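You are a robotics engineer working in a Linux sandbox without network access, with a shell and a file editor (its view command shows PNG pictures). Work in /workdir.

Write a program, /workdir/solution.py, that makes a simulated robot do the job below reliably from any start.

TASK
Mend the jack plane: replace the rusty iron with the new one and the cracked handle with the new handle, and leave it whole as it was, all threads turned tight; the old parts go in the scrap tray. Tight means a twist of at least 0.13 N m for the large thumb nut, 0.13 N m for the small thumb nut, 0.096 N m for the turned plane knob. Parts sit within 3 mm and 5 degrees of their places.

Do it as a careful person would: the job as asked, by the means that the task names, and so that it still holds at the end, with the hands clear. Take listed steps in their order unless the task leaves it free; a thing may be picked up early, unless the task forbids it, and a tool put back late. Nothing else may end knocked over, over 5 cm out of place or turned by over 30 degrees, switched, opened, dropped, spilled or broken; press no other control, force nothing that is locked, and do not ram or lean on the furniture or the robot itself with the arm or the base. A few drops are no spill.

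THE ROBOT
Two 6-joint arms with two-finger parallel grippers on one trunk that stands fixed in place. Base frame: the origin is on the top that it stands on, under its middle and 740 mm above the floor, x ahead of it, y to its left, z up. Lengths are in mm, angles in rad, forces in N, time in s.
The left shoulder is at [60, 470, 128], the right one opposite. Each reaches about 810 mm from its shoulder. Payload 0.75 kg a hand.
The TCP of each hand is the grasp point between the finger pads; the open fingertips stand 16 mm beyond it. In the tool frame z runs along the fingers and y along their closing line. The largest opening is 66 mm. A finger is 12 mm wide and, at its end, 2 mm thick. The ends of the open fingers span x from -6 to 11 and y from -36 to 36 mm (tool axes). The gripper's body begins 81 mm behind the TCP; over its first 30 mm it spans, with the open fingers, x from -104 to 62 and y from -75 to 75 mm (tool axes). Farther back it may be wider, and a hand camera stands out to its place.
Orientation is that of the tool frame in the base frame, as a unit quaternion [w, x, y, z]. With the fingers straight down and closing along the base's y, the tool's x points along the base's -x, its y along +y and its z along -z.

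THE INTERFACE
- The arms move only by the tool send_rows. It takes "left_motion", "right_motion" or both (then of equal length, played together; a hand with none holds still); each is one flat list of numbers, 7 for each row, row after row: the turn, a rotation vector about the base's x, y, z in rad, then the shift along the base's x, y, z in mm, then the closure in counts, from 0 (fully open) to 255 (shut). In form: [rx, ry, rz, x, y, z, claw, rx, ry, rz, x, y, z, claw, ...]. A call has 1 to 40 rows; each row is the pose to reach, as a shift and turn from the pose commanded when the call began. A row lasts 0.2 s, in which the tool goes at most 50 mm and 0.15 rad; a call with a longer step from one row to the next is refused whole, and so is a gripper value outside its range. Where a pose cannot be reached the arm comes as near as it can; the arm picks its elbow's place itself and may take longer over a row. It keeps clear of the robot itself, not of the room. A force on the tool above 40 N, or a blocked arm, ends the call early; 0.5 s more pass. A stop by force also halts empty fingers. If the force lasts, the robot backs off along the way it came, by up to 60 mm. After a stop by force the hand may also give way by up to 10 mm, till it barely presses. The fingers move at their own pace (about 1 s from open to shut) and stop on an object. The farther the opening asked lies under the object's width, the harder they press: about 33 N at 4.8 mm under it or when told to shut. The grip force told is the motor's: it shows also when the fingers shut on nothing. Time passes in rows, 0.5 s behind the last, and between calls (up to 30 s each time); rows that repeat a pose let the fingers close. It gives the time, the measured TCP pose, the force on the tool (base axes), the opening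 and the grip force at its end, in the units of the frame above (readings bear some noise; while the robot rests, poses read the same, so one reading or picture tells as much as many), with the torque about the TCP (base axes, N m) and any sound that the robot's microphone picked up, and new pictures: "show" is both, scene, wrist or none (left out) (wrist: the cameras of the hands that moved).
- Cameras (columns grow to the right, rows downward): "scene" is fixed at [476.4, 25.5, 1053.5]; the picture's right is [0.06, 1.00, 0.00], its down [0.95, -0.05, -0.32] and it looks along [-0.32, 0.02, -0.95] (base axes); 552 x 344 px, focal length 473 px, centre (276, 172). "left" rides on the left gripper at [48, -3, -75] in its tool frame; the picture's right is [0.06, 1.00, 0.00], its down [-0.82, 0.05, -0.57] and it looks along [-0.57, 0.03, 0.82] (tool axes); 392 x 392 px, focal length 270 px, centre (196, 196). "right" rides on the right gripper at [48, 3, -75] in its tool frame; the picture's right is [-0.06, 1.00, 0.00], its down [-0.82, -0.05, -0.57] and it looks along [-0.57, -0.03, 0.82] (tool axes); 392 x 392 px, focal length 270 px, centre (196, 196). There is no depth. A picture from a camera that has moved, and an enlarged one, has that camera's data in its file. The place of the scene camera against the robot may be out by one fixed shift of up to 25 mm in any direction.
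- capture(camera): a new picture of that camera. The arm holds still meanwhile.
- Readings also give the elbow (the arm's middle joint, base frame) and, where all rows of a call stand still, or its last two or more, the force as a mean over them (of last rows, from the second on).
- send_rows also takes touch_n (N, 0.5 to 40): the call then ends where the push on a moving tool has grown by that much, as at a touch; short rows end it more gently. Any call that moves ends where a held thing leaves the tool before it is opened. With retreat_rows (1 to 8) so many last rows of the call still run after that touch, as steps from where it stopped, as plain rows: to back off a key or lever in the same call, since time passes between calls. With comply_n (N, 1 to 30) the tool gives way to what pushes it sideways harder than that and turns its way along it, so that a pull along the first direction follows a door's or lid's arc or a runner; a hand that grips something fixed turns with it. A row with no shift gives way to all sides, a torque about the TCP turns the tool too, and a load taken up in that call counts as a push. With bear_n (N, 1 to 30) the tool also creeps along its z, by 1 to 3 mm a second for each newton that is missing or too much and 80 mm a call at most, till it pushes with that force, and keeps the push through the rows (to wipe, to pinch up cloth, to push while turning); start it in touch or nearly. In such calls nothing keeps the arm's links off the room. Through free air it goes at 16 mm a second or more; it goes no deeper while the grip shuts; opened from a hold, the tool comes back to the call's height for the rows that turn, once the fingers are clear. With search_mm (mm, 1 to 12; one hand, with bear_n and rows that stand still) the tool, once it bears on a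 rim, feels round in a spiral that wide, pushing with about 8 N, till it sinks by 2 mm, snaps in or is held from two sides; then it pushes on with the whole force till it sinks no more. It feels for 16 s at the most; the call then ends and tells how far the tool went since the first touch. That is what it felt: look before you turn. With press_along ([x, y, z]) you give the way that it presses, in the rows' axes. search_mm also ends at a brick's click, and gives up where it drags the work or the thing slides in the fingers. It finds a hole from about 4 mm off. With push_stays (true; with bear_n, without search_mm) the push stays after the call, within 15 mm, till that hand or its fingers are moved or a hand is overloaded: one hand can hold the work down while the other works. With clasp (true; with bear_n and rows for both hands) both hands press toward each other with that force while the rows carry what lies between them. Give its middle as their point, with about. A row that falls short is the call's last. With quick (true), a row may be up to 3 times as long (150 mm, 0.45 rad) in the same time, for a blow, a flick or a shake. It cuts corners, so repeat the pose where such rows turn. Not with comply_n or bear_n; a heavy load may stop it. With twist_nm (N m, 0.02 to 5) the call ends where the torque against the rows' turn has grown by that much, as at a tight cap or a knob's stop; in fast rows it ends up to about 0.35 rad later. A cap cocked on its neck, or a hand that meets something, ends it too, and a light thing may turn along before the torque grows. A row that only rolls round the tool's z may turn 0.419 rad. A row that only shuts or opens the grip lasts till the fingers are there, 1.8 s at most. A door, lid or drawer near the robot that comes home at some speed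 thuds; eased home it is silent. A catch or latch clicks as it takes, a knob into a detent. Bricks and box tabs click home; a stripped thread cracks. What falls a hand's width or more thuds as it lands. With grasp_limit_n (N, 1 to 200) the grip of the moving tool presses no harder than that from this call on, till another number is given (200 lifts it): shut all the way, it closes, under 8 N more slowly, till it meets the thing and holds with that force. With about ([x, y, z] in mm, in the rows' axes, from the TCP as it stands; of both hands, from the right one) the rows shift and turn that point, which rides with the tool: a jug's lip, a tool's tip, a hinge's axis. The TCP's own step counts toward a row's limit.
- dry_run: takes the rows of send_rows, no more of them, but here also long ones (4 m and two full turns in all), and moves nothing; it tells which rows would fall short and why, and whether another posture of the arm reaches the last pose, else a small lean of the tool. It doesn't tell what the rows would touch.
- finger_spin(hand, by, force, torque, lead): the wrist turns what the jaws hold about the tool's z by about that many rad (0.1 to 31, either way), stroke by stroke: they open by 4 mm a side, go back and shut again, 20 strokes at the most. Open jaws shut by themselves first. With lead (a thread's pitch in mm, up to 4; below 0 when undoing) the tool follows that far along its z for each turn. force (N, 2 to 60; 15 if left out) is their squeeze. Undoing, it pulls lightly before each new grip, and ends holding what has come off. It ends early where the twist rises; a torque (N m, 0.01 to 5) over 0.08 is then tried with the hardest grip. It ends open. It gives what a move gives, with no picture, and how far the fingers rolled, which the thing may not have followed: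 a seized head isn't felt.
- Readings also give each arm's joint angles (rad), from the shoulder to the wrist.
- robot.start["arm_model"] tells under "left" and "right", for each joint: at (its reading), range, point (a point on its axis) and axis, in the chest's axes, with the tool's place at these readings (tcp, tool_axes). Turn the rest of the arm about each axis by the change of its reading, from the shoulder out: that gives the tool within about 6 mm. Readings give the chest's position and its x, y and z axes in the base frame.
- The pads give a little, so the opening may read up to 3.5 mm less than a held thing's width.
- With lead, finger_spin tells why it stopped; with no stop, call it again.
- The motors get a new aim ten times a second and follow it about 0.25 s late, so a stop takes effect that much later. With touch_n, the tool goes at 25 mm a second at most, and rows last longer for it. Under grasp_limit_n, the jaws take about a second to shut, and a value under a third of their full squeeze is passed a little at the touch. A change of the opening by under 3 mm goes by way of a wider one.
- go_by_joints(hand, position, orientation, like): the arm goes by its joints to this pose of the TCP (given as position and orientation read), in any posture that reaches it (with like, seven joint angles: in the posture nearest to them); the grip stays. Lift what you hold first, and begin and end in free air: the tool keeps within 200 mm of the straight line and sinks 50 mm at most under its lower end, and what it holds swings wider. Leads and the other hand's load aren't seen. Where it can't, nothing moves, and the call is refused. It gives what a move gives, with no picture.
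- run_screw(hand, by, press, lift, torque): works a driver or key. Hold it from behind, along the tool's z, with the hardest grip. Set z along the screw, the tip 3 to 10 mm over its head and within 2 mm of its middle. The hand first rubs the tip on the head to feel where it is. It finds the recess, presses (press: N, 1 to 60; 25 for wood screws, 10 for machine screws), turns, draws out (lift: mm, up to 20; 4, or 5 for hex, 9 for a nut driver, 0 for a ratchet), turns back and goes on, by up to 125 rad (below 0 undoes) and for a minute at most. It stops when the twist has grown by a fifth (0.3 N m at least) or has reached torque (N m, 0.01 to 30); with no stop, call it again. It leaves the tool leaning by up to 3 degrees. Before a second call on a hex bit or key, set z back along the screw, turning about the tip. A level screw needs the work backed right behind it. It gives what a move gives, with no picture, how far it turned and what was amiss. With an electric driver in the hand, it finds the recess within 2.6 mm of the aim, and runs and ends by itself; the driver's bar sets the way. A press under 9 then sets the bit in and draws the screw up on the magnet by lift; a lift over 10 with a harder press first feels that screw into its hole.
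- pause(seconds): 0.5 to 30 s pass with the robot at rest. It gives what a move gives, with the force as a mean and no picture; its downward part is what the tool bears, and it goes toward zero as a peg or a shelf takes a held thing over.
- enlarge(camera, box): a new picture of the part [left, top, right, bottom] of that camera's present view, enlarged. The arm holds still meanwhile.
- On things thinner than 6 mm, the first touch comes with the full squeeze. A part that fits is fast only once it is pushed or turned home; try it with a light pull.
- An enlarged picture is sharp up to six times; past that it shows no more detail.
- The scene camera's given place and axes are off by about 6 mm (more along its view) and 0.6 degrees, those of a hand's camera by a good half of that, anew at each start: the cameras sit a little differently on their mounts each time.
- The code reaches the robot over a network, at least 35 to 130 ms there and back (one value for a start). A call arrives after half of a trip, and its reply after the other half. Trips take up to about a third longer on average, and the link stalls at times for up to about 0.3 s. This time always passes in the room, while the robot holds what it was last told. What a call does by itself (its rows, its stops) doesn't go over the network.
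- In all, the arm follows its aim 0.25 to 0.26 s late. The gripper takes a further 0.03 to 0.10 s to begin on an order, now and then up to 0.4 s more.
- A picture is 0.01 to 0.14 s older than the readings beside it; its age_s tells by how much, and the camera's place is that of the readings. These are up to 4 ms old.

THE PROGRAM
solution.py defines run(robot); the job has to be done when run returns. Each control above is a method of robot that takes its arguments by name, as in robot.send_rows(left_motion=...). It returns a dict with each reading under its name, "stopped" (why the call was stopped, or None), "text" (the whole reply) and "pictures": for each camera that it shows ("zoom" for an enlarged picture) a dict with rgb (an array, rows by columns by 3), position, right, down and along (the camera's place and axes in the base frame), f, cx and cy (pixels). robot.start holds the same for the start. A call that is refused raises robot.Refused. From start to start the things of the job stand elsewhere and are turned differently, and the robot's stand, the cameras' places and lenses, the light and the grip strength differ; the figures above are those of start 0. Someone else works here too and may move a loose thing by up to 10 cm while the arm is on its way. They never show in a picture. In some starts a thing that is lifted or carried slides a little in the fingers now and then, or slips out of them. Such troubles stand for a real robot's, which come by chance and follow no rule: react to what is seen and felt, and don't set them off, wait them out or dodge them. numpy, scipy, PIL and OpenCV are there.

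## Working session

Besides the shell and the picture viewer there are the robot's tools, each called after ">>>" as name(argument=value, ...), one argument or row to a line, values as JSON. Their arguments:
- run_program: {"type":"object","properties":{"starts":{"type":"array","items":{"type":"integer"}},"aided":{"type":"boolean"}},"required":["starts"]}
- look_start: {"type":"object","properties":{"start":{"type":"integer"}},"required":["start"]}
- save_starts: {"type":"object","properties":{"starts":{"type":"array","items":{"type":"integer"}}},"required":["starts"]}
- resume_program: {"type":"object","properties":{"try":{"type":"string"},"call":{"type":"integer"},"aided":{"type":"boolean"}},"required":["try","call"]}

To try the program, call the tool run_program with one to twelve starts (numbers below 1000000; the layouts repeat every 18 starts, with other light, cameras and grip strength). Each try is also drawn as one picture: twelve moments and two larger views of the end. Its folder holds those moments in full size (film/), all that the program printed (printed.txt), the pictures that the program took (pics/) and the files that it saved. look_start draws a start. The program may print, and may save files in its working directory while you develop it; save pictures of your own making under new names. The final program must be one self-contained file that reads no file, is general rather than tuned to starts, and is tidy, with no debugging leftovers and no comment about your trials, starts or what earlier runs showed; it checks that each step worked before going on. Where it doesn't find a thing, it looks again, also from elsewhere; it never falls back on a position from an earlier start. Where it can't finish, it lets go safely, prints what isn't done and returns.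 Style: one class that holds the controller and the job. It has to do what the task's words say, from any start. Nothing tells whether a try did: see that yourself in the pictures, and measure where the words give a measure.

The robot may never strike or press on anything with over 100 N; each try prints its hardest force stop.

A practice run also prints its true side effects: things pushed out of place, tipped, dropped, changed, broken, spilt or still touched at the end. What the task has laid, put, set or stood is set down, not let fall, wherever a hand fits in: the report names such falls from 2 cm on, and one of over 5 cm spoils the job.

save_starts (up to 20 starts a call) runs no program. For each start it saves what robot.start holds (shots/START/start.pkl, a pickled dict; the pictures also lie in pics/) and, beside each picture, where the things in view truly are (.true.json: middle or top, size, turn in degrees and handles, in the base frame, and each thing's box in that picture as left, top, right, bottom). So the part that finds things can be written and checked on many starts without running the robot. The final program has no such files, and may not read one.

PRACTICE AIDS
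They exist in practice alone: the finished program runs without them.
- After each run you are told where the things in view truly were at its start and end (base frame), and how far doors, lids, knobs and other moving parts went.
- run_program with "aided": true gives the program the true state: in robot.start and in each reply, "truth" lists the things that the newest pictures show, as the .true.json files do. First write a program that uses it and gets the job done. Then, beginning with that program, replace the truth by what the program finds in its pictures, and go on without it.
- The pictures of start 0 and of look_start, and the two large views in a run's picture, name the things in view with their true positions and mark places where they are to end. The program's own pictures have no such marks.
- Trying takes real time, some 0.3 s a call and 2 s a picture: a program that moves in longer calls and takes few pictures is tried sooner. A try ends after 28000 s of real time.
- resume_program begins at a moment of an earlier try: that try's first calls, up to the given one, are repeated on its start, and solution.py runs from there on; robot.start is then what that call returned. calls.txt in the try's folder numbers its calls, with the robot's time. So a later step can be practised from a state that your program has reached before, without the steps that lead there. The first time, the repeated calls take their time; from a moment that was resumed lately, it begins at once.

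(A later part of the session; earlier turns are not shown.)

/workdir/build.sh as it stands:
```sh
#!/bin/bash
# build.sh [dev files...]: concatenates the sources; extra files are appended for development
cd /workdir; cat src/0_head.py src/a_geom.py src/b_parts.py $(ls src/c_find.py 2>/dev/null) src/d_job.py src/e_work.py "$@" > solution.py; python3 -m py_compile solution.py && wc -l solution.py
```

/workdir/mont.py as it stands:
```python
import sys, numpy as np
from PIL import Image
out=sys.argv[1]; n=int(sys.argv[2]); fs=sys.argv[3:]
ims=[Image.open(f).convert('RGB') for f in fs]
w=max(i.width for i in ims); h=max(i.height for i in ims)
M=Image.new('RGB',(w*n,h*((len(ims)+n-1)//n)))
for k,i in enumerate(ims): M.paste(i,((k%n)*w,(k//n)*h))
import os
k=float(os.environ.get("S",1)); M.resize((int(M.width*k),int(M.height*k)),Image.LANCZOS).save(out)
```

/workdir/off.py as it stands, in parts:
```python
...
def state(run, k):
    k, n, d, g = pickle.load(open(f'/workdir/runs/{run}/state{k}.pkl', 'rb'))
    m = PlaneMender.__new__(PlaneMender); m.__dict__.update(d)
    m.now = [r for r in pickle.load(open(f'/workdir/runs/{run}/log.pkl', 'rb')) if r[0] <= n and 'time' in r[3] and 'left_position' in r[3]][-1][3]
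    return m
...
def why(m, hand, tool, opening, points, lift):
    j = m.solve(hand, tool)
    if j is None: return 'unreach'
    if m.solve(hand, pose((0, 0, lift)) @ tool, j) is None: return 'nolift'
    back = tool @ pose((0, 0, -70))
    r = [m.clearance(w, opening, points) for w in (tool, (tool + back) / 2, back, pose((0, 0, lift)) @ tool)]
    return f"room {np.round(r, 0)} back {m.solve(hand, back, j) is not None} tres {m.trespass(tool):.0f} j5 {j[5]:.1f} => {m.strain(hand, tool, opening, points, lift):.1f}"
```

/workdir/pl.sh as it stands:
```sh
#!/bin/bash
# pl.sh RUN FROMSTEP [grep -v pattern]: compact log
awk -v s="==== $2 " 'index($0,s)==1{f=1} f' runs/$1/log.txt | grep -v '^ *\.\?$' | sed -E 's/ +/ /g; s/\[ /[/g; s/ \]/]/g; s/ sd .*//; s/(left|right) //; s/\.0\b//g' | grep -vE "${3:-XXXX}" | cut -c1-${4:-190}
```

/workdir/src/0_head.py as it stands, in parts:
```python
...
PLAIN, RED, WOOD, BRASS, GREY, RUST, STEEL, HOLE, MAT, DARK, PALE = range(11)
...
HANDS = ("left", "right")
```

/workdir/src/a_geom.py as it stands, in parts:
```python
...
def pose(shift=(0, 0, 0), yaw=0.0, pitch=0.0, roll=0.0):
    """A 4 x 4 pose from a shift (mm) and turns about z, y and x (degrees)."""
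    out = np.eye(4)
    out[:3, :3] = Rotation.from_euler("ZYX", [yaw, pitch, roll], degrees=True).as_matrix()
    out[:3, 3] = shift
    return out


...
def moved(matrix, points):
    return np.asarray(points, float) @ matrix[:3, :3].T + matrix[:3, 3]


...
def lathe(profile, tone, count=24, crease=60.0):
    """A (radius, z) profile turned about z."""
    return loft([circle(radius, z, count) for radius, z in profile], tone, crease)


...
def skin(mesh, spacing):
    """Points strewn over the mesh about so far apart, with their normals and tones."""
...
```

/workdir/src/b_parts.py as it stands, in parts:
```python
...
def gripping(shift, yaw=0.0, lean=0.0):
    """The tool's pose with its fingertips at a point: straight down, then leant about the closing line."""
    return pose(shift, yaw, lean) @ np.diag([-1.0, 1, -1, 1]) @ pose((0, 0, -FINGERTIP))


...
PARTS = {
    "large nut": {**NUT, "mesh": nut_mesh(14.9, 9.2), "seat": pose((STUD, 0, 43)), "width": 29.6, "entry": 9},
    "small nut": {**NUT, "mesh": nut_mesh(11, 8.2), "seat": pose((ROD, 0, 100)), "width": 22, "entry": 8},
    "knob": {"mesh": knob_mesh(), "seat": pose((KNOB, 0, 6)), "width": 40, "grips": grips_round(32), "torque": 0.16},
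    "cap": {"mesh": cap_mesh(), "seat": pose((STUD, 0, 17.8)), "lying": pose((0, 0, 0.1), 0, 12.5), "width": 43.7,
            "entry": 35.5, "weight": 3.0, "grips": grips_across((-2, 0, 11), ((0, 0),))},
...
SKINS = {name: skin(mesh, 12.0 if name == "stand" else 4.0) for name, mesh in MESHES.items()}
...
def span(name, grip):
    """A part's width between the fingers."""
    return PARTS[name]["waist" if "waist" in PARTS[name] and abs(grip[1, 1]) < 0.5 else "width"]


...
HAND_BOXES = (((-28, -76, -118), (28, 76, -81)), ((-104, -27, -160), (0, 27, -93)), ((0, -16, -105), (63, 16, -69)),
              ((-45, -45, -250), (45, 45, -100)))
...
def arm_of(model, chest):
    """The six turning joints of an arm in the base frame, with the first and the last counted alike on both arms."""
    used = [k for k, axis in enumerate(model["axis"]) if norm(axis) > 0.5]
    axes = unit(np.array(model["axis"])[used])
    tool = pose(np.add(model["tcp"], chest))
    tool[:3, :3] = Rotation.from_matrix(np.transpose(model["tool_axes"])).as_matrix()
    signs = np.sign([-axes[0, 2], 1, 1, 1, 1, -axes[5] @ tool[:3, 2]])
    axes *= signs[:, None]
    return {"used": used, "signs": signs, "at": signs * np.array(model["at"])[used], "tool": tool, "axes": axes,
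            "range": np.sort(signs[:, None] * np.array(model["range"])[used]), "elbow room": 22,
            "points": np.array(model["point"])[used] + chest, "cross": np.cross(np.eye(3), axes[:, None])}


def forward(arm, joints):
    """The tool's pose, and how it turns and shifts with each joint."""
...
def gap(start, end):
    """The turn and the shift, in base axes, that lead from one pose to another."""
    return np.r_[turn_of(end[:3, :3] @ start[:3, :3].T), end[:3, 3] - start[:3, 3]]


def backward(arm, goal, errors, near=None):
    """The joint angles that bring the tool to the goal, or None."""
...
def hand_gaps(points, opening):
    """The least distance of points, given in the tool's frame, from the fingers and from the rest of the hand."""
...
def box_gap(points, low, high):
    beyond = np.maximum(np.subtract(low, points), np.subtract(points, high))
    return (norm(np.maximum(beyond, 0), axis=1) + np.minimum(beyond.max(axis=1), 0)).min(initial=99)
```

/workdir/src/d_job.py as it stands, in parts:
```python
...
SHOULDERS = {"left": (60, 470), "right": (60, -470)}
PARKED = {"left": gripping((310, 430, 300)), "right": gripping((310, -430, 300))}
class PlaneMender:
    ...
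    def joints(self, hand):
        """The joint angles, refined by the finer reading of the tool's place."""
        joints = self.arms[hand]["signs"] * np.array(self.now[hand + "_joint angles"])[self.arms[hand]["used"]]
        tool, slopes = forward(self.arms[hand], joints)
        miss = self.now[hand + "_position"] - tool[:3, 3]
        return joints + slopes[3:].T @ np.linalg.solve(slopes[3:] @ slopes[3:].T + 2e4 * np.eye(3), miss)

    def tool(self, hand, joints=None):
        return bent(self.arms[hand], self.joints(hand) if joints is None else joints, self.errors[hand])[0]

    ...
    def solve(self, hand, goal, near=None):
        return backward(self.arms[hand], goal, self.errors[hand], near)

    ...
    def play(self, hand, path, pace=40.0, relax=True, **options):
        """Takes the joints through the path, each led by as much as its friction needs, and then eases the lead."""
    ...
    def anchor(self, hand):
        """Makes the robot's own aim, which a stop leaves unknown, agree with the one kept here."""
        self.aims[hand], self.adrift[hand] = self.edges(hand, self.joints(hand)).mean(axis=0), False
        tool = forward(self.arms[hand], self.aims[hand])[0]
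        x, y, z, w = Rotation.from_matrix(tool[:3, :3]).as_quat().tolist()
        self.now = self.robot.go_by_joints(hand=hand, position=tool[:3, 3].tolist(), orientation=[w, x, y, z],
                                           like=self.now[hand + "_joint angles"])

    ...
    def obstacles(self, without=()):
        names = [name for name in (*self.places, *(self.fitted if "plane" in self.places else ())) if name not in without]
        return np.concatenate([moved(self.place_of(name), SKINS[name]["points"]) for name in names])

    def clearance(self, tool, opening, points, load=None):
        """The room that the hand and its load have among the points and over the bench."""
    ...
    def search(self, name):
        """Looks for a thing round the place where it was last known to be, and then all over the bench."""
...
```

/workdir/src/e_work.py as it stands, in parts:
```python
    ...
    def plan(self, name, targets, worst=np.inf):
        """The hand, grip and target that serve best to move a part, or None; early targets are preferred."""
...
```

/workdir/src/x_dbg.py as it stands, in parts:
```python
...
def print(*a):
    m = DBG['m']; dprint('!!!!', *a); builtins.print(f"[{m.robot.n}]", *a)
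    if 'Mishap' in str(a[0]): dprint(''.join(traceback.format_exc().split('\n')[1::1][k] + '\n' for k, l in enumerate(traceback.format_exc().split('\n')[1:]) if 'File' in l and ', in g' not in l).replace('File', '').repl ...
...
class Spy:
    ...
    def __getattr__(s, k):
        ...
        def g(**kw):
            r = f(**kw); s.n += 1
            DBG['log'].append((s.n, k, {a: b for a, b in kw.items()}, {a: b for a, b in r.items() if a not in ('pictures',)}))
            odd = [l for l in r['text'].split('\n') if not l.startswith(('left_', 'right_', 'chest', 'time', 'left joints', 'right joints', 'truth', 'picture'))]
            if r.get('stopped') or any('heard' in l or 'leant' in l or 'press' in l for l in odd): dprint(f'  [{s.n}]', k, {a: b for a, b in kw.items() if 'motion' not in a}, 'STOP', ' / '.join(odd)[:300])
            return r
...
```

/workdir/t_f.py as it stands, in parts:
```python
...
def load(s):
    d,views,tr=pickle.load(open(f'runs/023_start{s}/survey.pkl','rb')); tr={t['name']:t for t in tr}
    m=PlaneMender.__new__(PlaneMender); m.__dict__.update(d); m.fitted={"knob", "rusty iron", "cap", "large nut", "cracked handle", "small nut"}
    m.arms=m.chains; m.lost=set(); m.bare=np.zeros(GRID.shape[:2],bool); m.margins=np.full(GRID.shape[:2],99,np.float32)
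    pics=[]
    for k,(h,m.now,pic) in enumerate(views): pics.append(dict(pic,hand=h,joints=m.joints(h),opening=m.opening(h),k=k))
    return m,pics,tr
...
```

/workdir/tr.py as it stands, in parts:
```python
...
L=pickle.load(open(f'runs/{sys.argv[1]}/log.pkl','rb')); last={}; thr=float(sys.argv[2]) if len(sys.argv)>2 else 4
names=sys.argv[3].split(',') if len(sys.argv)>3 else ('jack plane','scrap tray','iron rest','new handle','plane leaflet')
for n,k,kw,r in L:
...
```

```bash
cd /workdir; ./pl.sh 025_start76 5 '^ fit|line' 160 | grep -B14 -A3 -m1 "sticks"; echo; ./pl.sh 025_start76 5 '^ fit' 160 | grep -B16 -A22 -m1 "STOP.*force on"
```

```text
[163-165 t459] travel at [164. 98. 104.] miss [0.1 0. -0.5] [1.6 -0.4 -0.1] F [-0.8, 2, 0.7] w 59.8
[165-166 t459] look plane jack plan [154, 83, 54] 73 0 | rusty iro [149, 67, 16] 73 12
[166-167 t462] glide at [166. 105. 70.] miss [0.4 -0.1 -0.2] [-0.8 1.1 1.9] F [0, -2.3, -0.5] w 59.8
[167-167 t462] settle at [166. 105. 70.] miss [0.4 -0.1 -0.2] [-0.8 1.1 1.9] F [0, -2.3, -0.5] w 59.8
[167-168 t462] look plane jack plan [154, 83, 54] 73 0 | rusty iro [149, 67, 16] 73 12
[168-169 t465] glide at [168. 112. 36.] miss [0.4 -0.2 -0.] [0.3 0.9 -0.] F [-0.9, -3.8, -0.6] w 59.8
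[169-170 t466] look plane jack plan [154, 83, 54] 73 0 | rusty iro [149, 67, 16] 73 12
[170-171 t467] settle at [168. 112. 36.] miss [0.2 -0.1 -0.1] [0. 0.2 -0.3] F [-0.3, -3.5, -1.2] w 59.8
[171-172 t469] close rusty iron w 46.5 G 33.1
[172-172 t469] take rusty iron [51.13 0.08 10.55]
[172-173 t471] glide at [168. 112. 48.] miss [0.1 -0.1 0.] [0.4 -0.1 0.8] F [0.4, 4.7, -2.2] w 46.5
[173-174 t474] glide at [168. 112. 63.] miss [0.2 -0.1 -0.] [-0. -0. 3.] F [1.2, 5.6, -1.8] w 46.5
[174-175 t476] glide at [168. 112. 77.] miss [0.5 -0.2 0.2] [0.4 0.4 7.8] F [1.3, 8, -1.6] w 46.5
[175-176 t480] glide at [168. 112. 36.] miss [-0.1 -0.3 0.1] [0.4 -1.3 -3.1] F [0.1, 1.9, -0.3] w 46.5
!!!! Mishap: the rusty iron sticks.
---- recover rusty iron {'rusty iron'}
[177-178 t484] glide at [165. 103. 93.] miss [0.2 -0. -0.] [0.6 0.1 0.9] F [-0.7, -2.1, -0.7] w 59.4
[179-180 t492] travel at [310. -430. 316.] miss [-0.1 0.2 -0.1] [0.3 -0.9 -1.5] F [1.5, 0.5, 2] w 59.4

[261-261 t654] take cap [1.55 0.28 26.85]
[261-262 t656] glide at [260. 61. 38.] miss [0.4 0.1 -0.1] [-0.6 1.4 -1.6] F [0, -1.6, -1.2] w 43.5
[262-263 t658] glide at [260. 61. 52.] miss [0.5 0.1 0.1] [-0. 1.4 -0.7] F [0.7, -0.8, -2.6] w 43.5
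[263-264 t660] glide at [260. 61. 66.] miss [0.4 -0.1 -0.2] [0.1 1.3 -2.] F [0.6, -0.6, -1.4] w 43.5
[265-266 t664] travel at [154. 68. 100.] miss [0.5 0.1 0.2] [-1.3 2. -1.] F [1.5, -2.6, -1] w 43.5
[266-267 t665] look plane jack plan [154, 83, 54] 73 0 | lever cap [148, 59, 82] 73 0 grip [-0.1 0.1 -0.1] [1.8 0.1 26.8] h 56.3
[267-268 t667] glide at [154. 68. 85.] miss [0.2 -0.1 0.1] [0. -0. -2.1] F [-0.7, 2.6, -2.5] w 43.5
[268-269 t668] look plane jack plan [154, 83, 54] 73 0 | lever cap [148, 61, 69] 73 0 grip [-0.1 0.1 -0.1] [1.8 0.1 26.8] h 42.7
[269-272 t672] settle at [154. 68. 83.] miss [-0.3 -0.1 0.] [-0.5 0.2 -0.5] F [-0.3, 0.4, -2.5] w 43.5
[272-273 t675] glide at [154. 68. 71.] miss [0.5 0.1 0.2] [-0.2 2.4 -5.3] F [0.8, -1.2, 6.6] w 43.5
[273-274 t676] look plane jack plan [154, 83, 54] 73 0 | lever cap [147, 58, 58] 73 0 grip [-0.1 -0.1 -0.1] [1.7 0.1 26.8] h 31.7
[274-275 t678] glide at [154. 68. 59.] miss [2. 0.3 0.2] [0.4 5.4 -15.6] F [-1.2, 1.3, 13.3] w 43.5
[275-276 t679] look plane jack plan [154, 83, 54] 73 0 | lever cap [148, 56, 56] 73 9 grip [0.3 -10.5 0.1] [-1.3 0.2 25.3] h 30.9
[276-279 t684] settle at [155. 69. 57.] miss [2.4 0.2 -0.2] [-0.7 5.4 -16.6] F [0, 2.4, 10.4] w 43.5
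[279-280 t686] glide at [155. 69. 49.] miss [3.6 0.7 -0.1] [0.4 10.9 -19.9] F [-1.1, -6, 12.3] w 43.5
[280-281 t687] look plane jack plan [154, 83, 54] 73 0 | lever cap [148, 50, 53] 74 16 grip [0. -29.2 -0.] [-5.3 0.2 21.9] h 29.1
 [283] send_rows {} STOP stops so far: 1, the hardest at 44 N / stopped in row 4 (hand): the force on the tool passed its limit at 44 N (the readings are from a
!!!! Mishap: the arm stopped in row 4 (left hand): the force on the tool passed its limit at 44 N (the readings are from after the stop); the commanded pose is 
 "", line 1624, in attempt
 "", line 1560, in fit
 "", line 802, in settle
 "", line 767, in play
 "", line 752, in send
---- recover cap set()
[283-284 t692] anchor [162.83 69.79 72.33] F [0.2, 0.6, 1]
[284-285 t694] glide at [163. 70. 84.] miss [0.2 -0.3 -0.4] [-0.6 1.4 -0.6] F [1.1, -2.9, -0.8] w 43.5
[285-286 t696] glide at [163. 70. 98.] miss [0.3 -0.4 -0.4] [0. 0.3 -0.9] F [-1.6, 0.9, -1.2] w 43.5
[286-287 t699] glide at [163. 70. 112.] miss [0.3 -0.2 -0.7] [-0.7 1. -1.] F [1.1, -1.5, -1.8] w 43.5
[287-287 t699] plan cap tool tilt 33 -> [260. 5. 0.1] y90 t12.5
[287-288 t703] travel at [260. 16. 65.] miss [0.1 -0.4 -0.8] [-0.7 -1.6 1.7] F [-0.2, -0.1, -1.4] w 43.5
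[289-290 t707] glide at [260. 16. 25.] miss [0.1 -0.6 -0.6] [-1.3 -1.1 1.4] F [-0.2, -0.2, -2.1] w 43.5
[290-291 t708] settle at [260. 16. 25.] miss [0.6 -0.6 0.1] [0.1 0.1 -0.5] F [-0.8, 0.3, -2.1] w 43.5
[291-292 t711] glide at [260. 16. 17.] miss [0.6 -0.2 0.1] [1. 1.4 -2.6] F [0.4, -0.1, -1.2] w 43.5
[293-294 t714] glide at [259. 46. 52.] miss [-0.4 0.1 0.2] [-0.5 -3.3 2.5] F [-0.5, 1.1, 0.2] w 56.7
[294-295 t715] look cap lever cap [255, 0, 9] 90 12
[296-298 t726] travel at [123. 143. 296.] miss [-0.1 0.2 0.1] [-0.4 0.4 -0.3] F [-0.8, -2.1, 2.5] w 65.7
[299-299 t727] candidates plane [159. 80.9 -0.3] y73.3 t0.5 TRUE jack plan [154, 83, 54] 73 0
[300-301 t732] travel at [133. 126. 216.] miss [-0.6 -0. 0.] [-0.8 -1.8 1.6] F [1.1, -0.1, 1] w 65.7
[302-303 t737] travel at [116. 83. 186.] miss [-0.2 0.1 0.1] [-1.1 -0.4 0.5] F [0.4, -1, -0.4] w 65.7
```

```bash
cd /workdir; ./pl.sh 025_start77 12 '^ fit|line|glide' 175 | sed -n 8,46p; ./pl.sh 025_start77 12 'XXX' 175 | grep -E "tug|Mishap" | cut -c1-70 | tr '\n' ';'
```

```text
[559-560 t1338] look small nut small thu [216, 127, 7] -17 0
[561-562 t1341] look small nut small thu [216, 127, 7] -17 0
[562-568 t1349] settle at [222. 130. 19.] miss [-0.2 0.5 0.] [0.1 0.6 -0.1] F [-0.3, 0.9, -0.8] w 35.3
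[568-569 t1351] close small nut w 20.3 G 32.9
[569-569 t1351] take small nut [0.06 0.51 18.62]
[573-573 t1358] wrist_for small nut -2.9 2.9
[573-575 t1372] travel at [134. 141. 152.] miss [0.2 0.1 -0.] [0.3 1.4 -0.3] F [0, -1.1, -0.6] w 20.2
[575-576 t1373] look plane jack plan [135, 41, 54] 93 0 | small thu [130, 138, 140] 104 1 grip [0.5 -1.6 0.] [-0.6 -0.2 20.7] h 31.1
[576-577 t1376] roll True j5 -0.003 lag 0.003 Tz -0.02 F [-1.6, 1.7, -1.6] turns 6.46
[577-578 t1377] look plane jack plan [135, 41, 54] 93 0 | small thu [130, 139, 140] -90 1 grip [0.7 -3. 0.1] [-0.3 -0.3 20.5] h 31.8
[578-579 t1380] roll True j5 2.892 lag 0.008 Tz -0.01 F [0.1, -0.4, -1.4] turns 6.46
[579-580 t1380] look plane jack plan [135, 41, 54] 93 0 | small thu [130, 138, 140] 76 1 grip [0.6 -2.5 0.1] [-0.7 -0.1 21.2] h 31.2
[581-582 t1383] look plane jack plan [135, 41, 54] 93 0 | small thu [131, 136, 124] 76 1 grip [0.5 -2.4 0.1] [-0.8 -0.1 21.5] h 14.4
[582-585 t1387] settle at [134. 139. 133.] miss [-0.3 -0.2 0.2] [-0.4 0.2 -0.1] F [-0.4, -1.2, -1.5] w 20.2
[586-587 t1390] look plane jack plan [135, 41, 54] 93 0 | small thu [130, 136, 115] 76 1 grip [0.5 -2.7 0.1] [-0.9 -0. 21.7] h 5.9
[588-589 t1397] roll True j5 -2.890 lag -0.010 Tz 0.02 F [-2.1, -1.3, 10.9] turns 6.46
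[590-591 t1400] tug True F [0, -0.2, -4]
[592-593 t1406] roll True j5 2.892 lag 0.008 Tz -0.01 F [-0.1, -0.3, -2] turns 6.46
[594-595 t1408] look plane jack plan [135, 41, 54] 93 0 | small thu [131, 136, 124] 77 1 grip [0.5 -2.1 0.1] [-1.2 -0. 21.2] h 14.9
[595-605 t1422] settle at [134. 139. 132.] miss [-0.1 -0.3 0.3] [-0.4 0.2 -0.3] F [0.7, -1.2, -1.2] w 20.2
[606-607 t1425] look plane jack plan [135, 41, 54] 93 0 | small thu [129, 137, 115] 77 1 grip [0.5 -2.4 0.2] [-1.1 0. 21.3] h 5.8
[608-609 t1432] roll True j5 -2.892 lag -0.008 Tz 0.05 F [-1.8, 1.2, 7.4] turns 6.46
[610-611 t1435] tug True F [-0.1, 0.4, -3.7]
[612-613 t1441] roll True j5 2.896 lag 0.004 Tz -0.03 F [-0.3, -0.5, -2.6] turns 6.46
[614-615 t1443] look plane jack plan [135, 41, 54] 93 0 | small thu [130, 138, 124] 78 1 grip [0.5 -1.1 0.2] [-1.5 -0. 20.9] h 14.9
[615-619 t1449] settle at [134. 139. 132.] miss [-0.2 -0. -0.] [0. 0.2 -0.4] F [1.6, -1.5, -0.5] w 20.2
[620-621 t1452] look plane jack plan [135, 41, 54] 93 0 | small thu [130, 136, 115] 78 1 grip [0.5 -0.7 0.2] [-1.4 -0. 20.7] h 5.8
[622-623 t1459] roll True j5 -2.897 lag -0.003 Tz 0.03 F [-0.3, -0.7, 7.8] turns 6.46
[624-625 t1462] tug True F [-0.7, 0.9, -2.7]
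[626-627 t1468] roll True j5 2.889 lag 0.011 Tz -0.02 F [-0.4, 0, -1.1] turns 6.46
[628-629 t1470] look plane jack plan [135, 41, 54] 93 0 | small thu [130, 138, 123] 78 1 grip [0.4 -1.2 0.2] [-1.9 0. 19.7] h 13.5
[629-639 t1484] settle at [134. 138. 131.] miss [-0.2 -0.3 0.1] [-0.2 0.6 -0.9] F [0.1, 0.5, -1.6] w 20.2
[640-641 t1487] look plane jack plan [135, 41, 54] 93 0 | small thu [130, 136, 115] 77 1 grip [0.4 -2.1 0.2] [-1.6 0.1 19.4] h 5.9
[642-643 t1494] roll True j5 -2.894 lag -0.006 Tz 0.05 F [-2.8, -2.5, 13.6] turns 6.46
[644-645 t1497] tug True F [-0.1, -0.1, -2]
[646-647 t1503] roll True j5 2.896 lag 0.004 Tz 0 F [0.1, -0.3, 0.1] turns 6.46
!!!! Mishap: the thread does not take the small nut.
---- recover small nut set()
[648-648 t1505] plan small nut tool tilt 1 -> [220. 130. 0.] y0 t0
[590-591 t1400] tug True F [0, -0.2, -4];[610-611 t1435] tug True F [-0.1, 0.4, -3.7];[624-625 t1462] tug True F [-0.7, 0.9, -2.7];[644-645 t1497] tug True F [-0.1, -0.1, -2];!!!! Mishap: the thread does not take the small nut.;[720-721 t1676] tug True F [-0.3, -0.8, -2.9];[733-734 t1700] tug True F [-0.3, 0.1, -3.1];[747-748 t1727] tug True F [-0.4, -0.2, -2.7];[759-760 t1750] tug True F [0.2, 0.5, -3.5];!!!! Mishap: the thread does not take the small nut.;[825-826 t1898] tug True F [-0.4, 0, -2];[838-839 t1923] tug True F [0, 0.5, -3.2];[850-851 t1947] tug True F [0.5, -1.8, -1.3];[862-863 t1971] tug True F [-0.2, 0.6, -2.3];!!!! Mishap: the thread does not take the small nut.;[936-937 t2142] tug True F [-0.3, 0.7, -2.8];[951-952 t2170] tug True F [-0.2, -0.7, -3.3];[964-966 t2196] tug False F [0.3, 2.2, -7.5];
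```

```bash
cd /workdir; ./pl.sh 025_start77 10 'line' 165 | grep -B9 -A3 -m2 "not where" | cut -c1-140; ./pl.sh 025_start79 7 '^ fit' 165 | grep -B3 -A7 -m1 "no clear"; grep "plan cap\|plan large" runs/025_start79/log.txt | head -5
```

```text
[431-431 t1008] plan cracked handle tool tilt 0 -> [120.5 -188. 4.] y0.7 t0.1
[432-433 t1020] travel at [310. 430. 316.] miss [-0. 0.2 -0.] [0.1 0.3 -0.9] F [0.2, -0.4, -0.1] w 37.3
[432-434 t1025] travel at [239. 9. 152.] miss [0.2 -0. -0.1] [0.1 -1.1 3.3] F [1.1, 3.9, 1] w 36.2
 fit o139 confirm cracked handle share 0.87 step [-0.1 -0.5 -0.7] [2.1 -0.4 -3.3]
[434-435 t1026] look cracked handle cracked h [234, 3, 47] -91 0
[435-436 t1028] glide at [239. 9. 117.] miss [0.3 -0.3 0.] [0.9 1.1 -0.1] F [0, 2.1, -0.4] w 36.2
[436-436 t1028] settle at [239. 9. 117.] miss [0.3 -0.3 0.] [0.9 1.1 -0.1] F [0, 2.1, -0.4] w 36.2
 fit o140 confirm cracked handle share 0.54 step [-0. 0.2 0.] [0.1 -0.6 -0.1]
 fit o141 confirm cracked handle share 0.60 step [-0. 0.3 0.1] [0.3 -0.6 0.1]
!!!! Mishap: the cracked handle is not where it was.
---- recover cracked handle {'cracked handle'}
[437-438 t1032] glide at [239. 9. 171.] miss [0.4 -0.1 0.] [0. 1. 3.] F [-1.5, -3, -1.9] w 36.2
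[439-440 t1038] travel at [310. -430. 316.] miss [-0. -0.1 0.3] [0.9 1.7 0.2] F [0.4, 0.3, 0.1] w 36.2
--
[460-460 t1099] plan cracked handle tool tilt 0 -> [120.5 -188.1 4.] y0.7 t0.1
[461-463 t1112] travel at [310. 430. 316.] miss [0.1 -0. 0.1] [2.1 0.1 -1.] F [-0.9, -0.1, 0.4] w 66.3
[461-464 t1116] travel at [240. 8. 152.] miss [-0. -0.2 -0.1] [0.3 0.5 -4.2] F [-1.9, -3.7, -1.5] w 37.3
 fit o151 confirm cracked handle share 0.88 step [-0.2 -0.3 0.2] [-1. -2.7 0.]
[464-465 t1117] look cracked handle cracked h [234, 3, 47] -91 0
[465-466 t1120] glide at [239. 9. 117.] miss [0.3 -0.1 -0.] [0.3 0.3 -1.] F [-0.9, -2.8, -0.3] w 37.3
[466-466 t1120] settle at [239. 9. 117.] miss [0.3 -0.1 -0.] [0.3 0.3 -1.] F [-0.9, -2.8, -0.3] w 37.3
 fit o152 confirm cracked handle share 0.56 step [0. -0.1 0.3] [0.5 -0.5 0.3]
 fit o153 confirm cracked handle share 0.57 step [0. -0.1 0.3] [0.5 -0.5 0.3]
!!!! Mishap: the cracked handle is not where it was.
---- recover cracked handle {'cracked handle'}
[467-468 t1123] glide at [239. 10. 173.] miss [-0. -0. 0.] [-0.3 0. -0.1] F [0.1, 2.2, 0.7] w 37.3
[469-470 t1129] travel at [310. -430. 316.] miss [-0.1 -0.1 0.2] [-0.8 -1. 1.8] F [2.2, 0.4, 0.4] w 37.3
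==== 7 fit cap call 258 t 591.5 real 19:05:49
[258-258 t592] plan cap tool tilt 12 -> [114.1 -6.2 17.9] y-94.2 t0.1
!!!! Mishap: the arm has no clear way.
 "", line 1624, in attempt
 "", line 1553, in fit
 "", line 1401, in fetch
 "", line 1343, in pick
 "", line 1299, in approach
 "", line 883, in travel
---- recover cap set()
[165-165 t402] plan large nut right tool tilt 1 -> [200. -20.   0.] y-45.0 t0.0
[172-172 t416] plan cap right tool tilt 0 -> [ -20.  -120.     0.1] y180.0 t12.5
[258-258 t592] plan cap right tool tilt 12 -> [114.1  -6.2  17.9] y-94.2 t0.1
[287-287 t659] plan cap right tool tilt 13 -> [112.5  -9.   17.8] y-94.3 t0.0
[303-303 t696] plan cap right tool tilt 14 -> [ -20.  -120.     0.1] y180.0 t12.5
```

```bash
cd /workdir/runs; S=0.5 python3 ../mont.py /tmp/a.png 3 025_start77/o139.jpg 025_start77/o141.jpg 025_start77/o153.jpg; cd ..; python3 - <<'E'
from off import *
m=state('025_start79',7); n='cap'
h,g,t=m.plan(n,[(m.places['plane']@PARTS[n]['seat'],71)],3)
goal=m.places[n]@g@pose((0,0,-70)); print(h,m.joints(h),m.solve(h,goal),goal[:3,3],m.arms[h]['elbow room'])
pts=m.obstacles()
for j in (m.joints(h),m.solve(h,goal)): print(m.clearance(m.tool(h,j),56,pts))
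for dz in (0,40,80,120,160): 
    T=pose((0,0,dz))@goal; print(dz,m.solve(h,T) is not None,m.clearance(T,56,pts))
m=state('025_start87',1); n='new handle'; pts=m.obstacles([n])
for k,(g,c) in enumerate(PARTS[n]['grips']):
    T=m.places[n]@g
    if T[2,2]<-.9 and m.clearance(T,53.3,pts)>-1: print(k,c,T[:3,2].round(2),why(m,'left',T,span(n,g)+13,pts,60), g[2,2].round(2))
E
```

```text
right [-1.48  0.49  1.4  -0.05  1.46  0.02] [-1.96  0.16  1.85 -0.25  1.21 -2.03] [ -36.48 -117.56   95.93] 150
21.577932576106885
11.70190623347232
0 True 11.701929072923969
40 True 11.436972679307843
80 True 11.955733117653864
120 True 11.767040606181908
160 True 11.812400117293251
71 3.0 [ 0.06  0.16 -0.98] room [ 0. 14. 32. 26.] back True tres 0 j5 2.3 => inf -0.25
72 3.0 [ 0.26  0.32 -0.91] room [  0.  -5. -10.  14.] back True tres 0 j5 2.4 => inf -0.0
```

View /tmp/a.png

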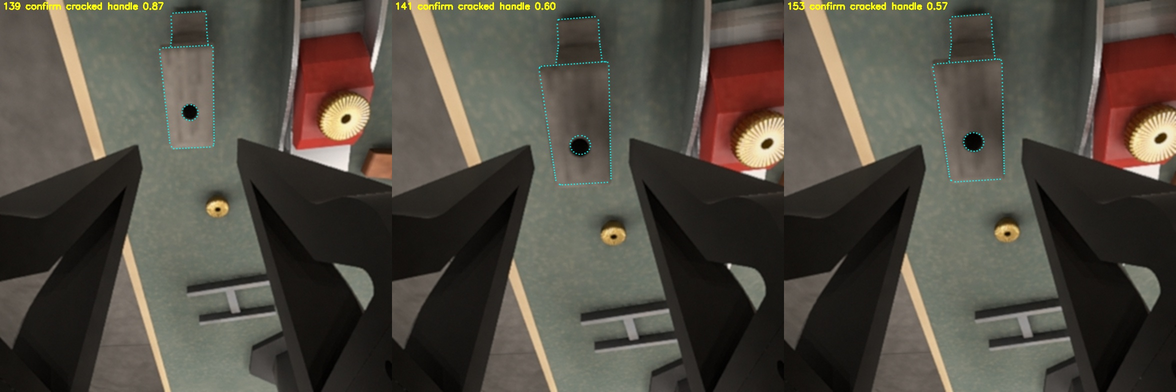

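```bash
cd /workdir; rm src/x_exp*.py; cat > src/x_exp1.py <<'E'
import re
def exp(m):
    out = []
    for hand in HANDS:
        m.play(hand, np.linspace(m.joints(hand), m.solve(hand, PARKED[hand]), 8)[1:]); m.anchor(hand)
    rng = np.random.default_rng(int(m.now['right_position'][0] * 10))
    for k in range(260):
        hand = HANDS[k % 2]; s = 1 if hand == 'left' else -1; arm = m.arms[hand]
        if k % 4 < 2: c, az, r0, r1 = np.array([60, 470 * s]), s * rng.uniform(-130, 0), 270, 90
        else: c, az, r0, r1 = np.zeros(2), s * rng.uniform(-20, 120), 220, 40
        d = np.array([np.cos(np.radians(az)), np.sin(np.radians(az))])
        z, yaw, lean = rng.choice([3, 10, 30, 45, 70, 110, 170, 250]), rng.uniform(-180, 180), rng.choice([0, 0, 0, 12, -12, 20, -20, 45, -45])
        G = [gripping((*(c + r * d), z), yaw, lean) for r in np.linspace(r0, r1, 37)]
        j = m.solve(hand, G[0])
        if j is None: continue
        o = forward(arm, m.aims[hand])[0]
        pre = [forward(arm, m.aims[hand] + (j - m.aims[hand]) * f)[0] for f in (.25, .5, .75)]
        r = m.robot.dry_run(**{hand + '_motion': np.ravel([np.r_[gap(o, T), 60] for T in pre + G]).tolist()})
        out.append((hand, k % 4 < 2, az, z, yaw, lean, G, r['text']))
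        if k < 4: builtins.print(r['text'][:400])
    pickle.dump((m.arms, out), open('dry.pkl', 'wb'))
E
sed -i "s/            odd = \[l for l in r\['text'\]/            odd = [l for l in r.get('text', '')/; s/any('heard' in l or 'leant' in l or 'press' in l for l in odd)/k != 'dry_run' and any('heard' in l or 'leant' in l or 'press' in l or 'reach' in l for l in odd)/" src/x_dbg.py; ./build.sh src/x_dbg.py src/x_exp1.py
```

```text
1762 solution.py
```

>>> run_program(
  starts=[75,72],
  aided=true,
)

```text
start 75: the program ran to its end; ended at 35 s after 216 calls; force stops 0; side effects: none; picture: runs/026_start75/film.png
truly, at the start (base frame, mm): jack plane middle [145.0, 60.0, 54.0], turned 100.0 degrees; new iron middle [213.0, 352.0, 14.0], turned 101.0 degrees; lever cap middle [149.0, 38.0, 26.0], turned 100.0 degrees; new handle middle [274.0, 29.0, 47.0], turned 114.0 degrees; turned plane knob middle [166.0, -58.0, 32.0], turned 100.0 degrees; large thumb nut middle [147.0, 44.0, 50.0], turned 100.0 degrees; small thumb nut middle [127.0, 156.0, 107.0], turned 100.0 degrees; rusty iron middle [148.0, 43.0, 16.0], turned 100.0 degrees; cracked handle middle [127.0, 156.0, 53.0], turned 100.0 degrees; scrap top [160.0, -230.0, 4.0], turned 90.0 degrees; iron rest middle [184.0, 346.0, 6.0], turned 101.0 degrees; scrap tray middle [160.0, -230.0, 14.0], turned 90.0 degrees
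truly, at the end (base frame, mm): jack plane middle [145.0, 60.0, 54.0], turned 100.0 degrees; new iron middle [213.0, 352.0, 14.0], turned 101.0 degrees; lever cap middle [149.0, 38.0, 26.0], turned 100.0 degrees; new handle middle [274.0, 29.0, 47.0], turned 114.0 degrees; turned plane knob middle [166.0, -58.0, 32.0], turned 100.0 degrees; large thumb nut middle [147.0, 44.0, 50.0], turned 100.0 degrees; small thumb nut middle [127.0, 156.0, 107.0], turned 100.0 degrees; rusty iron middle [148.0, 43.0, 16.0], turned 100.0 degrees; cracked handle middle [127.0, 156.0, 53.0], turned 100.0 degrees; scrap top [160.0, -230.0, 4.0], turned 90.0 degrees; iron rest middle [184.0, 346.0, 6.0], turned 101.0 degrees; scrap tray middle [160.0, -230.0, 14.0], turned 90.0 degrees
left hand would fall short: row 28, 29, 30, 31, 32, 33, 34, 35, 36, 37, 38, 39, 40 (row 28: the arm would meet the robot's body; short by 5.0 mm and 0.0 rad; no clear posture reaches the last pose from here)
right hand would fall short: row 4, 5, 6, 7, 8, 9, 10, 11, 12, 13, 14, 15, 16, 17, 18, 19, 20, 21, 22, 23, 24, 25, 26, 27, 28, 29, 30, 31, 32, 33, 34, 35, 36, 37, 38, 39, 40 (row 4: joint 6 at its end (1 is at the shoulder); short by 20.0 mm and 0.803 rad; no clear posture reaches the last pose from here)
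left hand would fall short: row 20, 21, 22, 23, 24, 25, 26, 27, 28, 29, 30, 31, 32, 33, 34, 35, 36, 37, 38, 39, 40 (row 20: the arm would meet the robot's body; short by 6.0 mm and 0.0 rad; no clear posture reaches the last pose from here)
right hand would fall short: row 30, 31, 32, 33, 34, 35, 36, 37, 38, 39, 40 (row 30: the arm would meet the robot's body; short by 8.0 mm and 0.0 rad; no clear posture reaches the last pose from here)

start 72: the program ran to its end; ended at 21 s after 203 calls; force stops 0; side effects: none; picture: runs/026_start72/film.png
truly, at the start (base frame, mm): jack plane middle [164.0, -20.0, 54.0], turned 113.0 degrees; new iron middle [243.0, 322.0, 14.0], turned 75.0 degrees; lever cap middle [173.0, -41.0, 26.0], turned 113.0 degrees; new handle middle [52.0, 199.0, 47.0], turned -3.0 degrees; turned plane knob middle [212.0, -130.0, 32.0], turned 113.0 degrees; large thumb nut middle [171.0, -35.0, 50.0], turned 113.0 degrees; small thumb nut middle [126.0, 70.0, 107.0], turned 113.0 degrees; rusty iron middle [171.0, -35.0, 16.0], turned 113.0 degrees; cracked handle middle [126.0, 70.0, 53.0], turned 113.0 degrees; scrap top [210.0, -280.0, 4.0], turned 90.0 degrees; scrap tray middle [210.0, -280.0, 14.0], turned 90.0 degrees; iron rest middle [214.0, 330.0, 6.0], turned 75.0 degrees
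truly, at the end (base frame, mm): jack plane middle [164.0, -20.0, 54.0], turned 113.0 degrees; new iron middle [243.0, 322.0, 14.0], turned 75.0 degrees; lever cap middle [173.0, -41.0, 26.0], turned 113.0 degrees; new handle middle [52.0, 199.0, 47.0], turned -3.0 degrees; turned plane knob middle [212.0, -130.0, 32.0], turned 113.0 degrees; large thumb nut middle [171.0, -35.0, 50.0], turned 113.0 degrees; small thumb nut middle [126.0, 70.0, 107.0], turned 113.0 degrees; rusty iron middle [171.0, -35.0, 16.0], turned 113.0 degrees; cracked handle middle [126.0, 70.0, 53.0], turned 113.0 degrees; scrap top [210.0, -280.0, 4.0], turned 90.0 degrees; iron rest middle [214.0, 330.0, 6.0], turned 75.0 degrees; scrap tray middle [210.0, -280.0, 14.0], turned 90.0 degrees
left hand would fall short: row 4, 5, 6, 7, 8, 9, 10, 11, 12, 13, 14, 15, 16, 17, 18, 19, 20, 21, 22, 23, 24, 25, 26, 27, 28, 29, 30, 31, 32, 33, 34, 35, 36, 37, 38, 39, 40 (row 4: joint 6 at its end (1 is at the shoulder); short by 19.0 mm and 0.942 rad; no clear posture reaches the last pose from here)
left hand would fall short: row 39, 40 (row 39: joint 5 at its end (1 is at the shoulder); short by 6.0 mm and 0.0 rad; no clear posture reaches the last pose from here; it does with the tool turned by [-0.401, 0.332, 0.0] rad about the base axes)
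right hand would fall short: row 27, 28, 29, 30, 31, 32, 33, 34, 35, 36, 37, 38, 39, 40 (row 27: the arm would meet the robot's body; short by 4.0 mm and 0.0 rad; no clear posture reaches the last pose from here)
```

```bash
cd /workdir; cat > /tmp/d.py <<'E'
from off import *
import re
m=state('025_start75',3); pts=SKINS['stand']['points']; R=[]
for s in (75,72):
    arms,out=pickle.load(open(f'runs/026_start{s}/dry.pkl','rb'))
    for hand,base,az,z,yaw,lean,G,t in out:
        g=re.search(r"\(row (\d+): ([^;]*);",t)
        if not g or 'body' not in g[2] or int(g[1])<5: continue
        k=int(g[1])-4; T=G[k]
        P=moved(inv(T),pts); f,b=hand_gaps(P,50); bs=[box_gap(P,*B) for B in HAND_BOXES]
        j=backward(dict(arms[hand],**{'elbow room':999}),T,np.zeros(21))
        R.append((base,z,lean,min(f,b-4),f,*bs,norm(T[:2,3]-(SHOULDERS[hand] if base else (0,0))),np.nan if j is None else j[5],np.nan if j is None else j[2],az,yaw))
R=np.array(R,float)
if __name__=='__main__':
  for base in (1,0):
    r=R[R[:,0]==base]; print('base' if base else 'post',len(r),np.percentile(r[:,3],[0,10,50,75,90,95,100]))
    print('z lean room finger rail housing cam wrist r j5 j2 az yaw'); print(r[np.argsort(-r[:,3])][:14,1:].round(1))
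E
cp /tmp/d.py t_d.py; python3 t_d.py
```

```text
base 147 [-18.74  -8.42  18.27  26.18  31.8   34.2   41.4 ]
z lean room finger rail housing cam wrist r j5 j2 az yaw
[[  70.    20.    41.4   41.6   74.1   99.    45.4   71.5  135.     0.2    2.5   16.1   40.8]
 [  70.    45.    41.1   41.1   99.    99.    84.6   99.   131.2   -0.     2.3   62.9   54.9]
 [   3.   -12.    40.1   40.1   46.5   97.5   87.4   80.7  189.4   -1.8    2.6  109.    29.7]
 [  70.   -45.    36.4   36.4   43.1   85.7   93.2   74.2  151.4   -2.6    2.5  -69.6 -164.4]
 [  70.   -45.    35.9   35.9   99.    84.6   99.    99.   134.7    3.     2.4    6.   153.5]
 [   3.   -20.    35.1   35.1   39.8   90.2   83.4   74.1  179.7    2.2    2.6   46.9  132.6]
 [  70.    45.    34.8   34.8   99.    99.    79.9   99.   126.3   -0.     2.4  -33.9  -38.3]
 [  70.    12.    34.5   34.5   40.4   92.8   57.4   53.9  147.1    0.6    2.5   44.9   96.5]
 [  70.    45.    33.4   33.4   99.    99.    78.4   99.   126.1    0.1    2.4   76.8   88.3]
 [  10.    20.    33.2   33.2   55.2   39.2   99.    54.4  210.6   -1.9    2.7   54.7  -89.7]
 [  70.   -45.    33.1   37.4   37.1   85.5   90.4   70.5  159.2    2.6    2.6  -94.4  -10.6]
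 [  30.    45.    32.9   32.9   40.9   57.7   98.9   68.   204.5    0.7    2.7  -57.9   62.8]
 [  30.   -20.    32.7   32.7   38.2   80.6   96.9   66.9  166.4   -2.4    2.6  -33.  -136.5]
 [  70.    12.    32.6   32.6   37.5   89.4   59.2   56.4  146.9   -0.7    2.6  -48.7 -104.3]]
post 125 [-41.1  -22.35 -12.05  -4.15   3.59   5.56  11.9 ]
z lean room finger rail housing cam wrist r j5 j2 az yaw
[[  30.    45.    11.9   11.9   52.3   83.9   55.3   68.3   90.2    nan    nan   16.5   82.2]
 [  45.    45.    10.6   10.6   58.4   86.9   61.5   76.1   86.     nan    nan  -15.7  -77.2]
 [  10.    45.     9.6    9.6   16.4   64.7   45.9   40.8   95.9   -0.7    1.7   91.7 -179.5]
 [  10.   -45.     8.1    8.1   37.4   37.5   68.5   53.4   89.3    2.3    2.    84.5  -24.1]
 [  45.   -45.     7.     7.    19.3   52.3   54.3   40.4   90.     2.     2.2   44.7  -42. ]
 [  30.    20.     6.6    6.6   42.    66.4   17.3   46.5   70.    -1.4    1.4   17.9   -6.9]
 [   3.    12.     5.6    7.1   12.6   49.2    9.6   21.8   87.3   -2.     2.   -80.7  -32.8]
 [  10.    20.     5.4    5.4   14.8   55.1   30.    35.7   92.4   -0.8    1.6  -34.8   30.9]
 [  30.   -20.     5.3    5.3   34.9   25.7   52.1   36.2   78.7   -0.8    1.9   14.1 -116.4]
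 [  30.   -45.     5.2    5.2   61.2   49.3   68.9   74.8   61.1    2.1    1.6  -17.5  175.8]
 [  10.   -45.     4.4    4.4   52.5   42.7   68.3   60.8   73.    -2.2    2.1   75.4 -152.8]
 [  45.    20.     4.1    4.1   49.5   71.    13.2   47.6   60.4   -1.3    1.5  -13.4   -0.8]
 [  30.    45.     4.     4.    13.6   58.9   46.7   27.9   90.3   -0.7    1.6   94.4 -173.4]
 [  10.    45.     3.     3.    55.9   84.2   28.1   62.8   60.8   -0.9    1.5  -15.6    4.1]]
```

```bash
cd /workdir; cat > t_d.py <<'E'
from off import *
import re
D=[]
for s in (75,72):
    arms,out=pickle.load(open(f'runs/026_start{s}/dry.pkl','rb'))
    for hand,base,az,z,yaw,lean,G,t in out:
        g=re.search(r"\(row (\d+): ([^;]*);",t)
        if base and g and 'body' in g[2] and int(g[1])>=5: D.append((pose((-60,-SHOULDERS[hand][1],0))@G[int(g[1])-4],z,lean))
def ev(prof):
    pts=skin(lathe(prof,DARK),8)['points']; r=[]
    for T,z,lean in D:
        f,b=hand_gaps(moved(inv(T),pts),50); r.append(min(f,b-4))
    return np.array(r)
best=[]
for r1,h1,r2,h2 in product((105,120,130),(22,40,60),(75,85,95,105),(100,130,160,190)):
    r=ev([(r1,0),(r1,h1),(r2,h1+1),(r2,h2),(r2-25,h2+30)]); best.append((np.percentile(r,95)-np.percentile(r,25),r1,h1,r2,h2,*np.percentile(r,(10,25,50,75,95,100))))
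print(np.array(sorted(best))[:8].round(0))
r1,h1,r2,h2=sorted(best)[0][1:5]; r=ev([(r1,0),(r1,h1),(r2,h1+1),(r2,h2),(r2-25,h2+30)])
for z in (3,10,30,45,70,110,170,250): print(z,np.sort([x for x,d in zip(r,D) if d[1]==z and abs(d[2])<30]).round(0))
E
python3 t_d.py
```

```text
[[ 13. 120.  60.  75. 100.  -6.  -3.   1.   6.  10.  16.]
 [ 14. 120.  40. 105. 100. -15.  -8.  -4.   1.   6.  10.]
 [ 14. 130.  60. 105. 100. -15. -10.  -5.  -3.   4.   7.]
 [ 14. 130.  40. 105. 100. -15.  -8.  -4.   0.   6.   8.]
 [ 15. 120.  60.  85. 100.  -8.  -4.  -0.   6.  10.  13.]
 [ 15. 120.  60.  95. 100. -11.  -5.  -2.   5.  10.  12.]
 [ 15. 120.  60. 105. 100. -15.  -8.  -4.   0.   7.   9.]
 [ 15. 130.  22. 105. 100. -15.  -8.  -4.   1.   7.   9.]]
3 [-12. -12. -10.  -7.  -7.  -6.  -6.  -5.  -5.  -4.  -4.  -4.  -3.  -3.  -3.  -2.  -1.  -0.   2.   2.   3.   3.   3.   4.   8.  12.]
10 [-10.  -8.  -6.  -6.  -4.  -3.  -3.  -3.  -1.  -0.  -0.  -0.   1.   1.   2.   3.   4.   6.  13.  16.]
30 [-18.  -7.  -6.  -6.  -5.  -4.  -3.  -1.  -1.  -1.   0.   0.   1.   2.   4.   4.   4.   5.   5.   6.   7.   7.   7.   7.]
45 [-4. -4. -4. -2. -2. -2.  3.  4.  4.  5.  6.  6.  8.  9. 10. 10.]
70 [ 7.  8.  8.  8.  9.  9. 10. 10. 10. 10. 10. 10. 10. 11. 11. 11. 11.]
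110 [-1. -1. -1. -1. -1.  0.  1.  1.  2.  3.]
170 []
250 []
```

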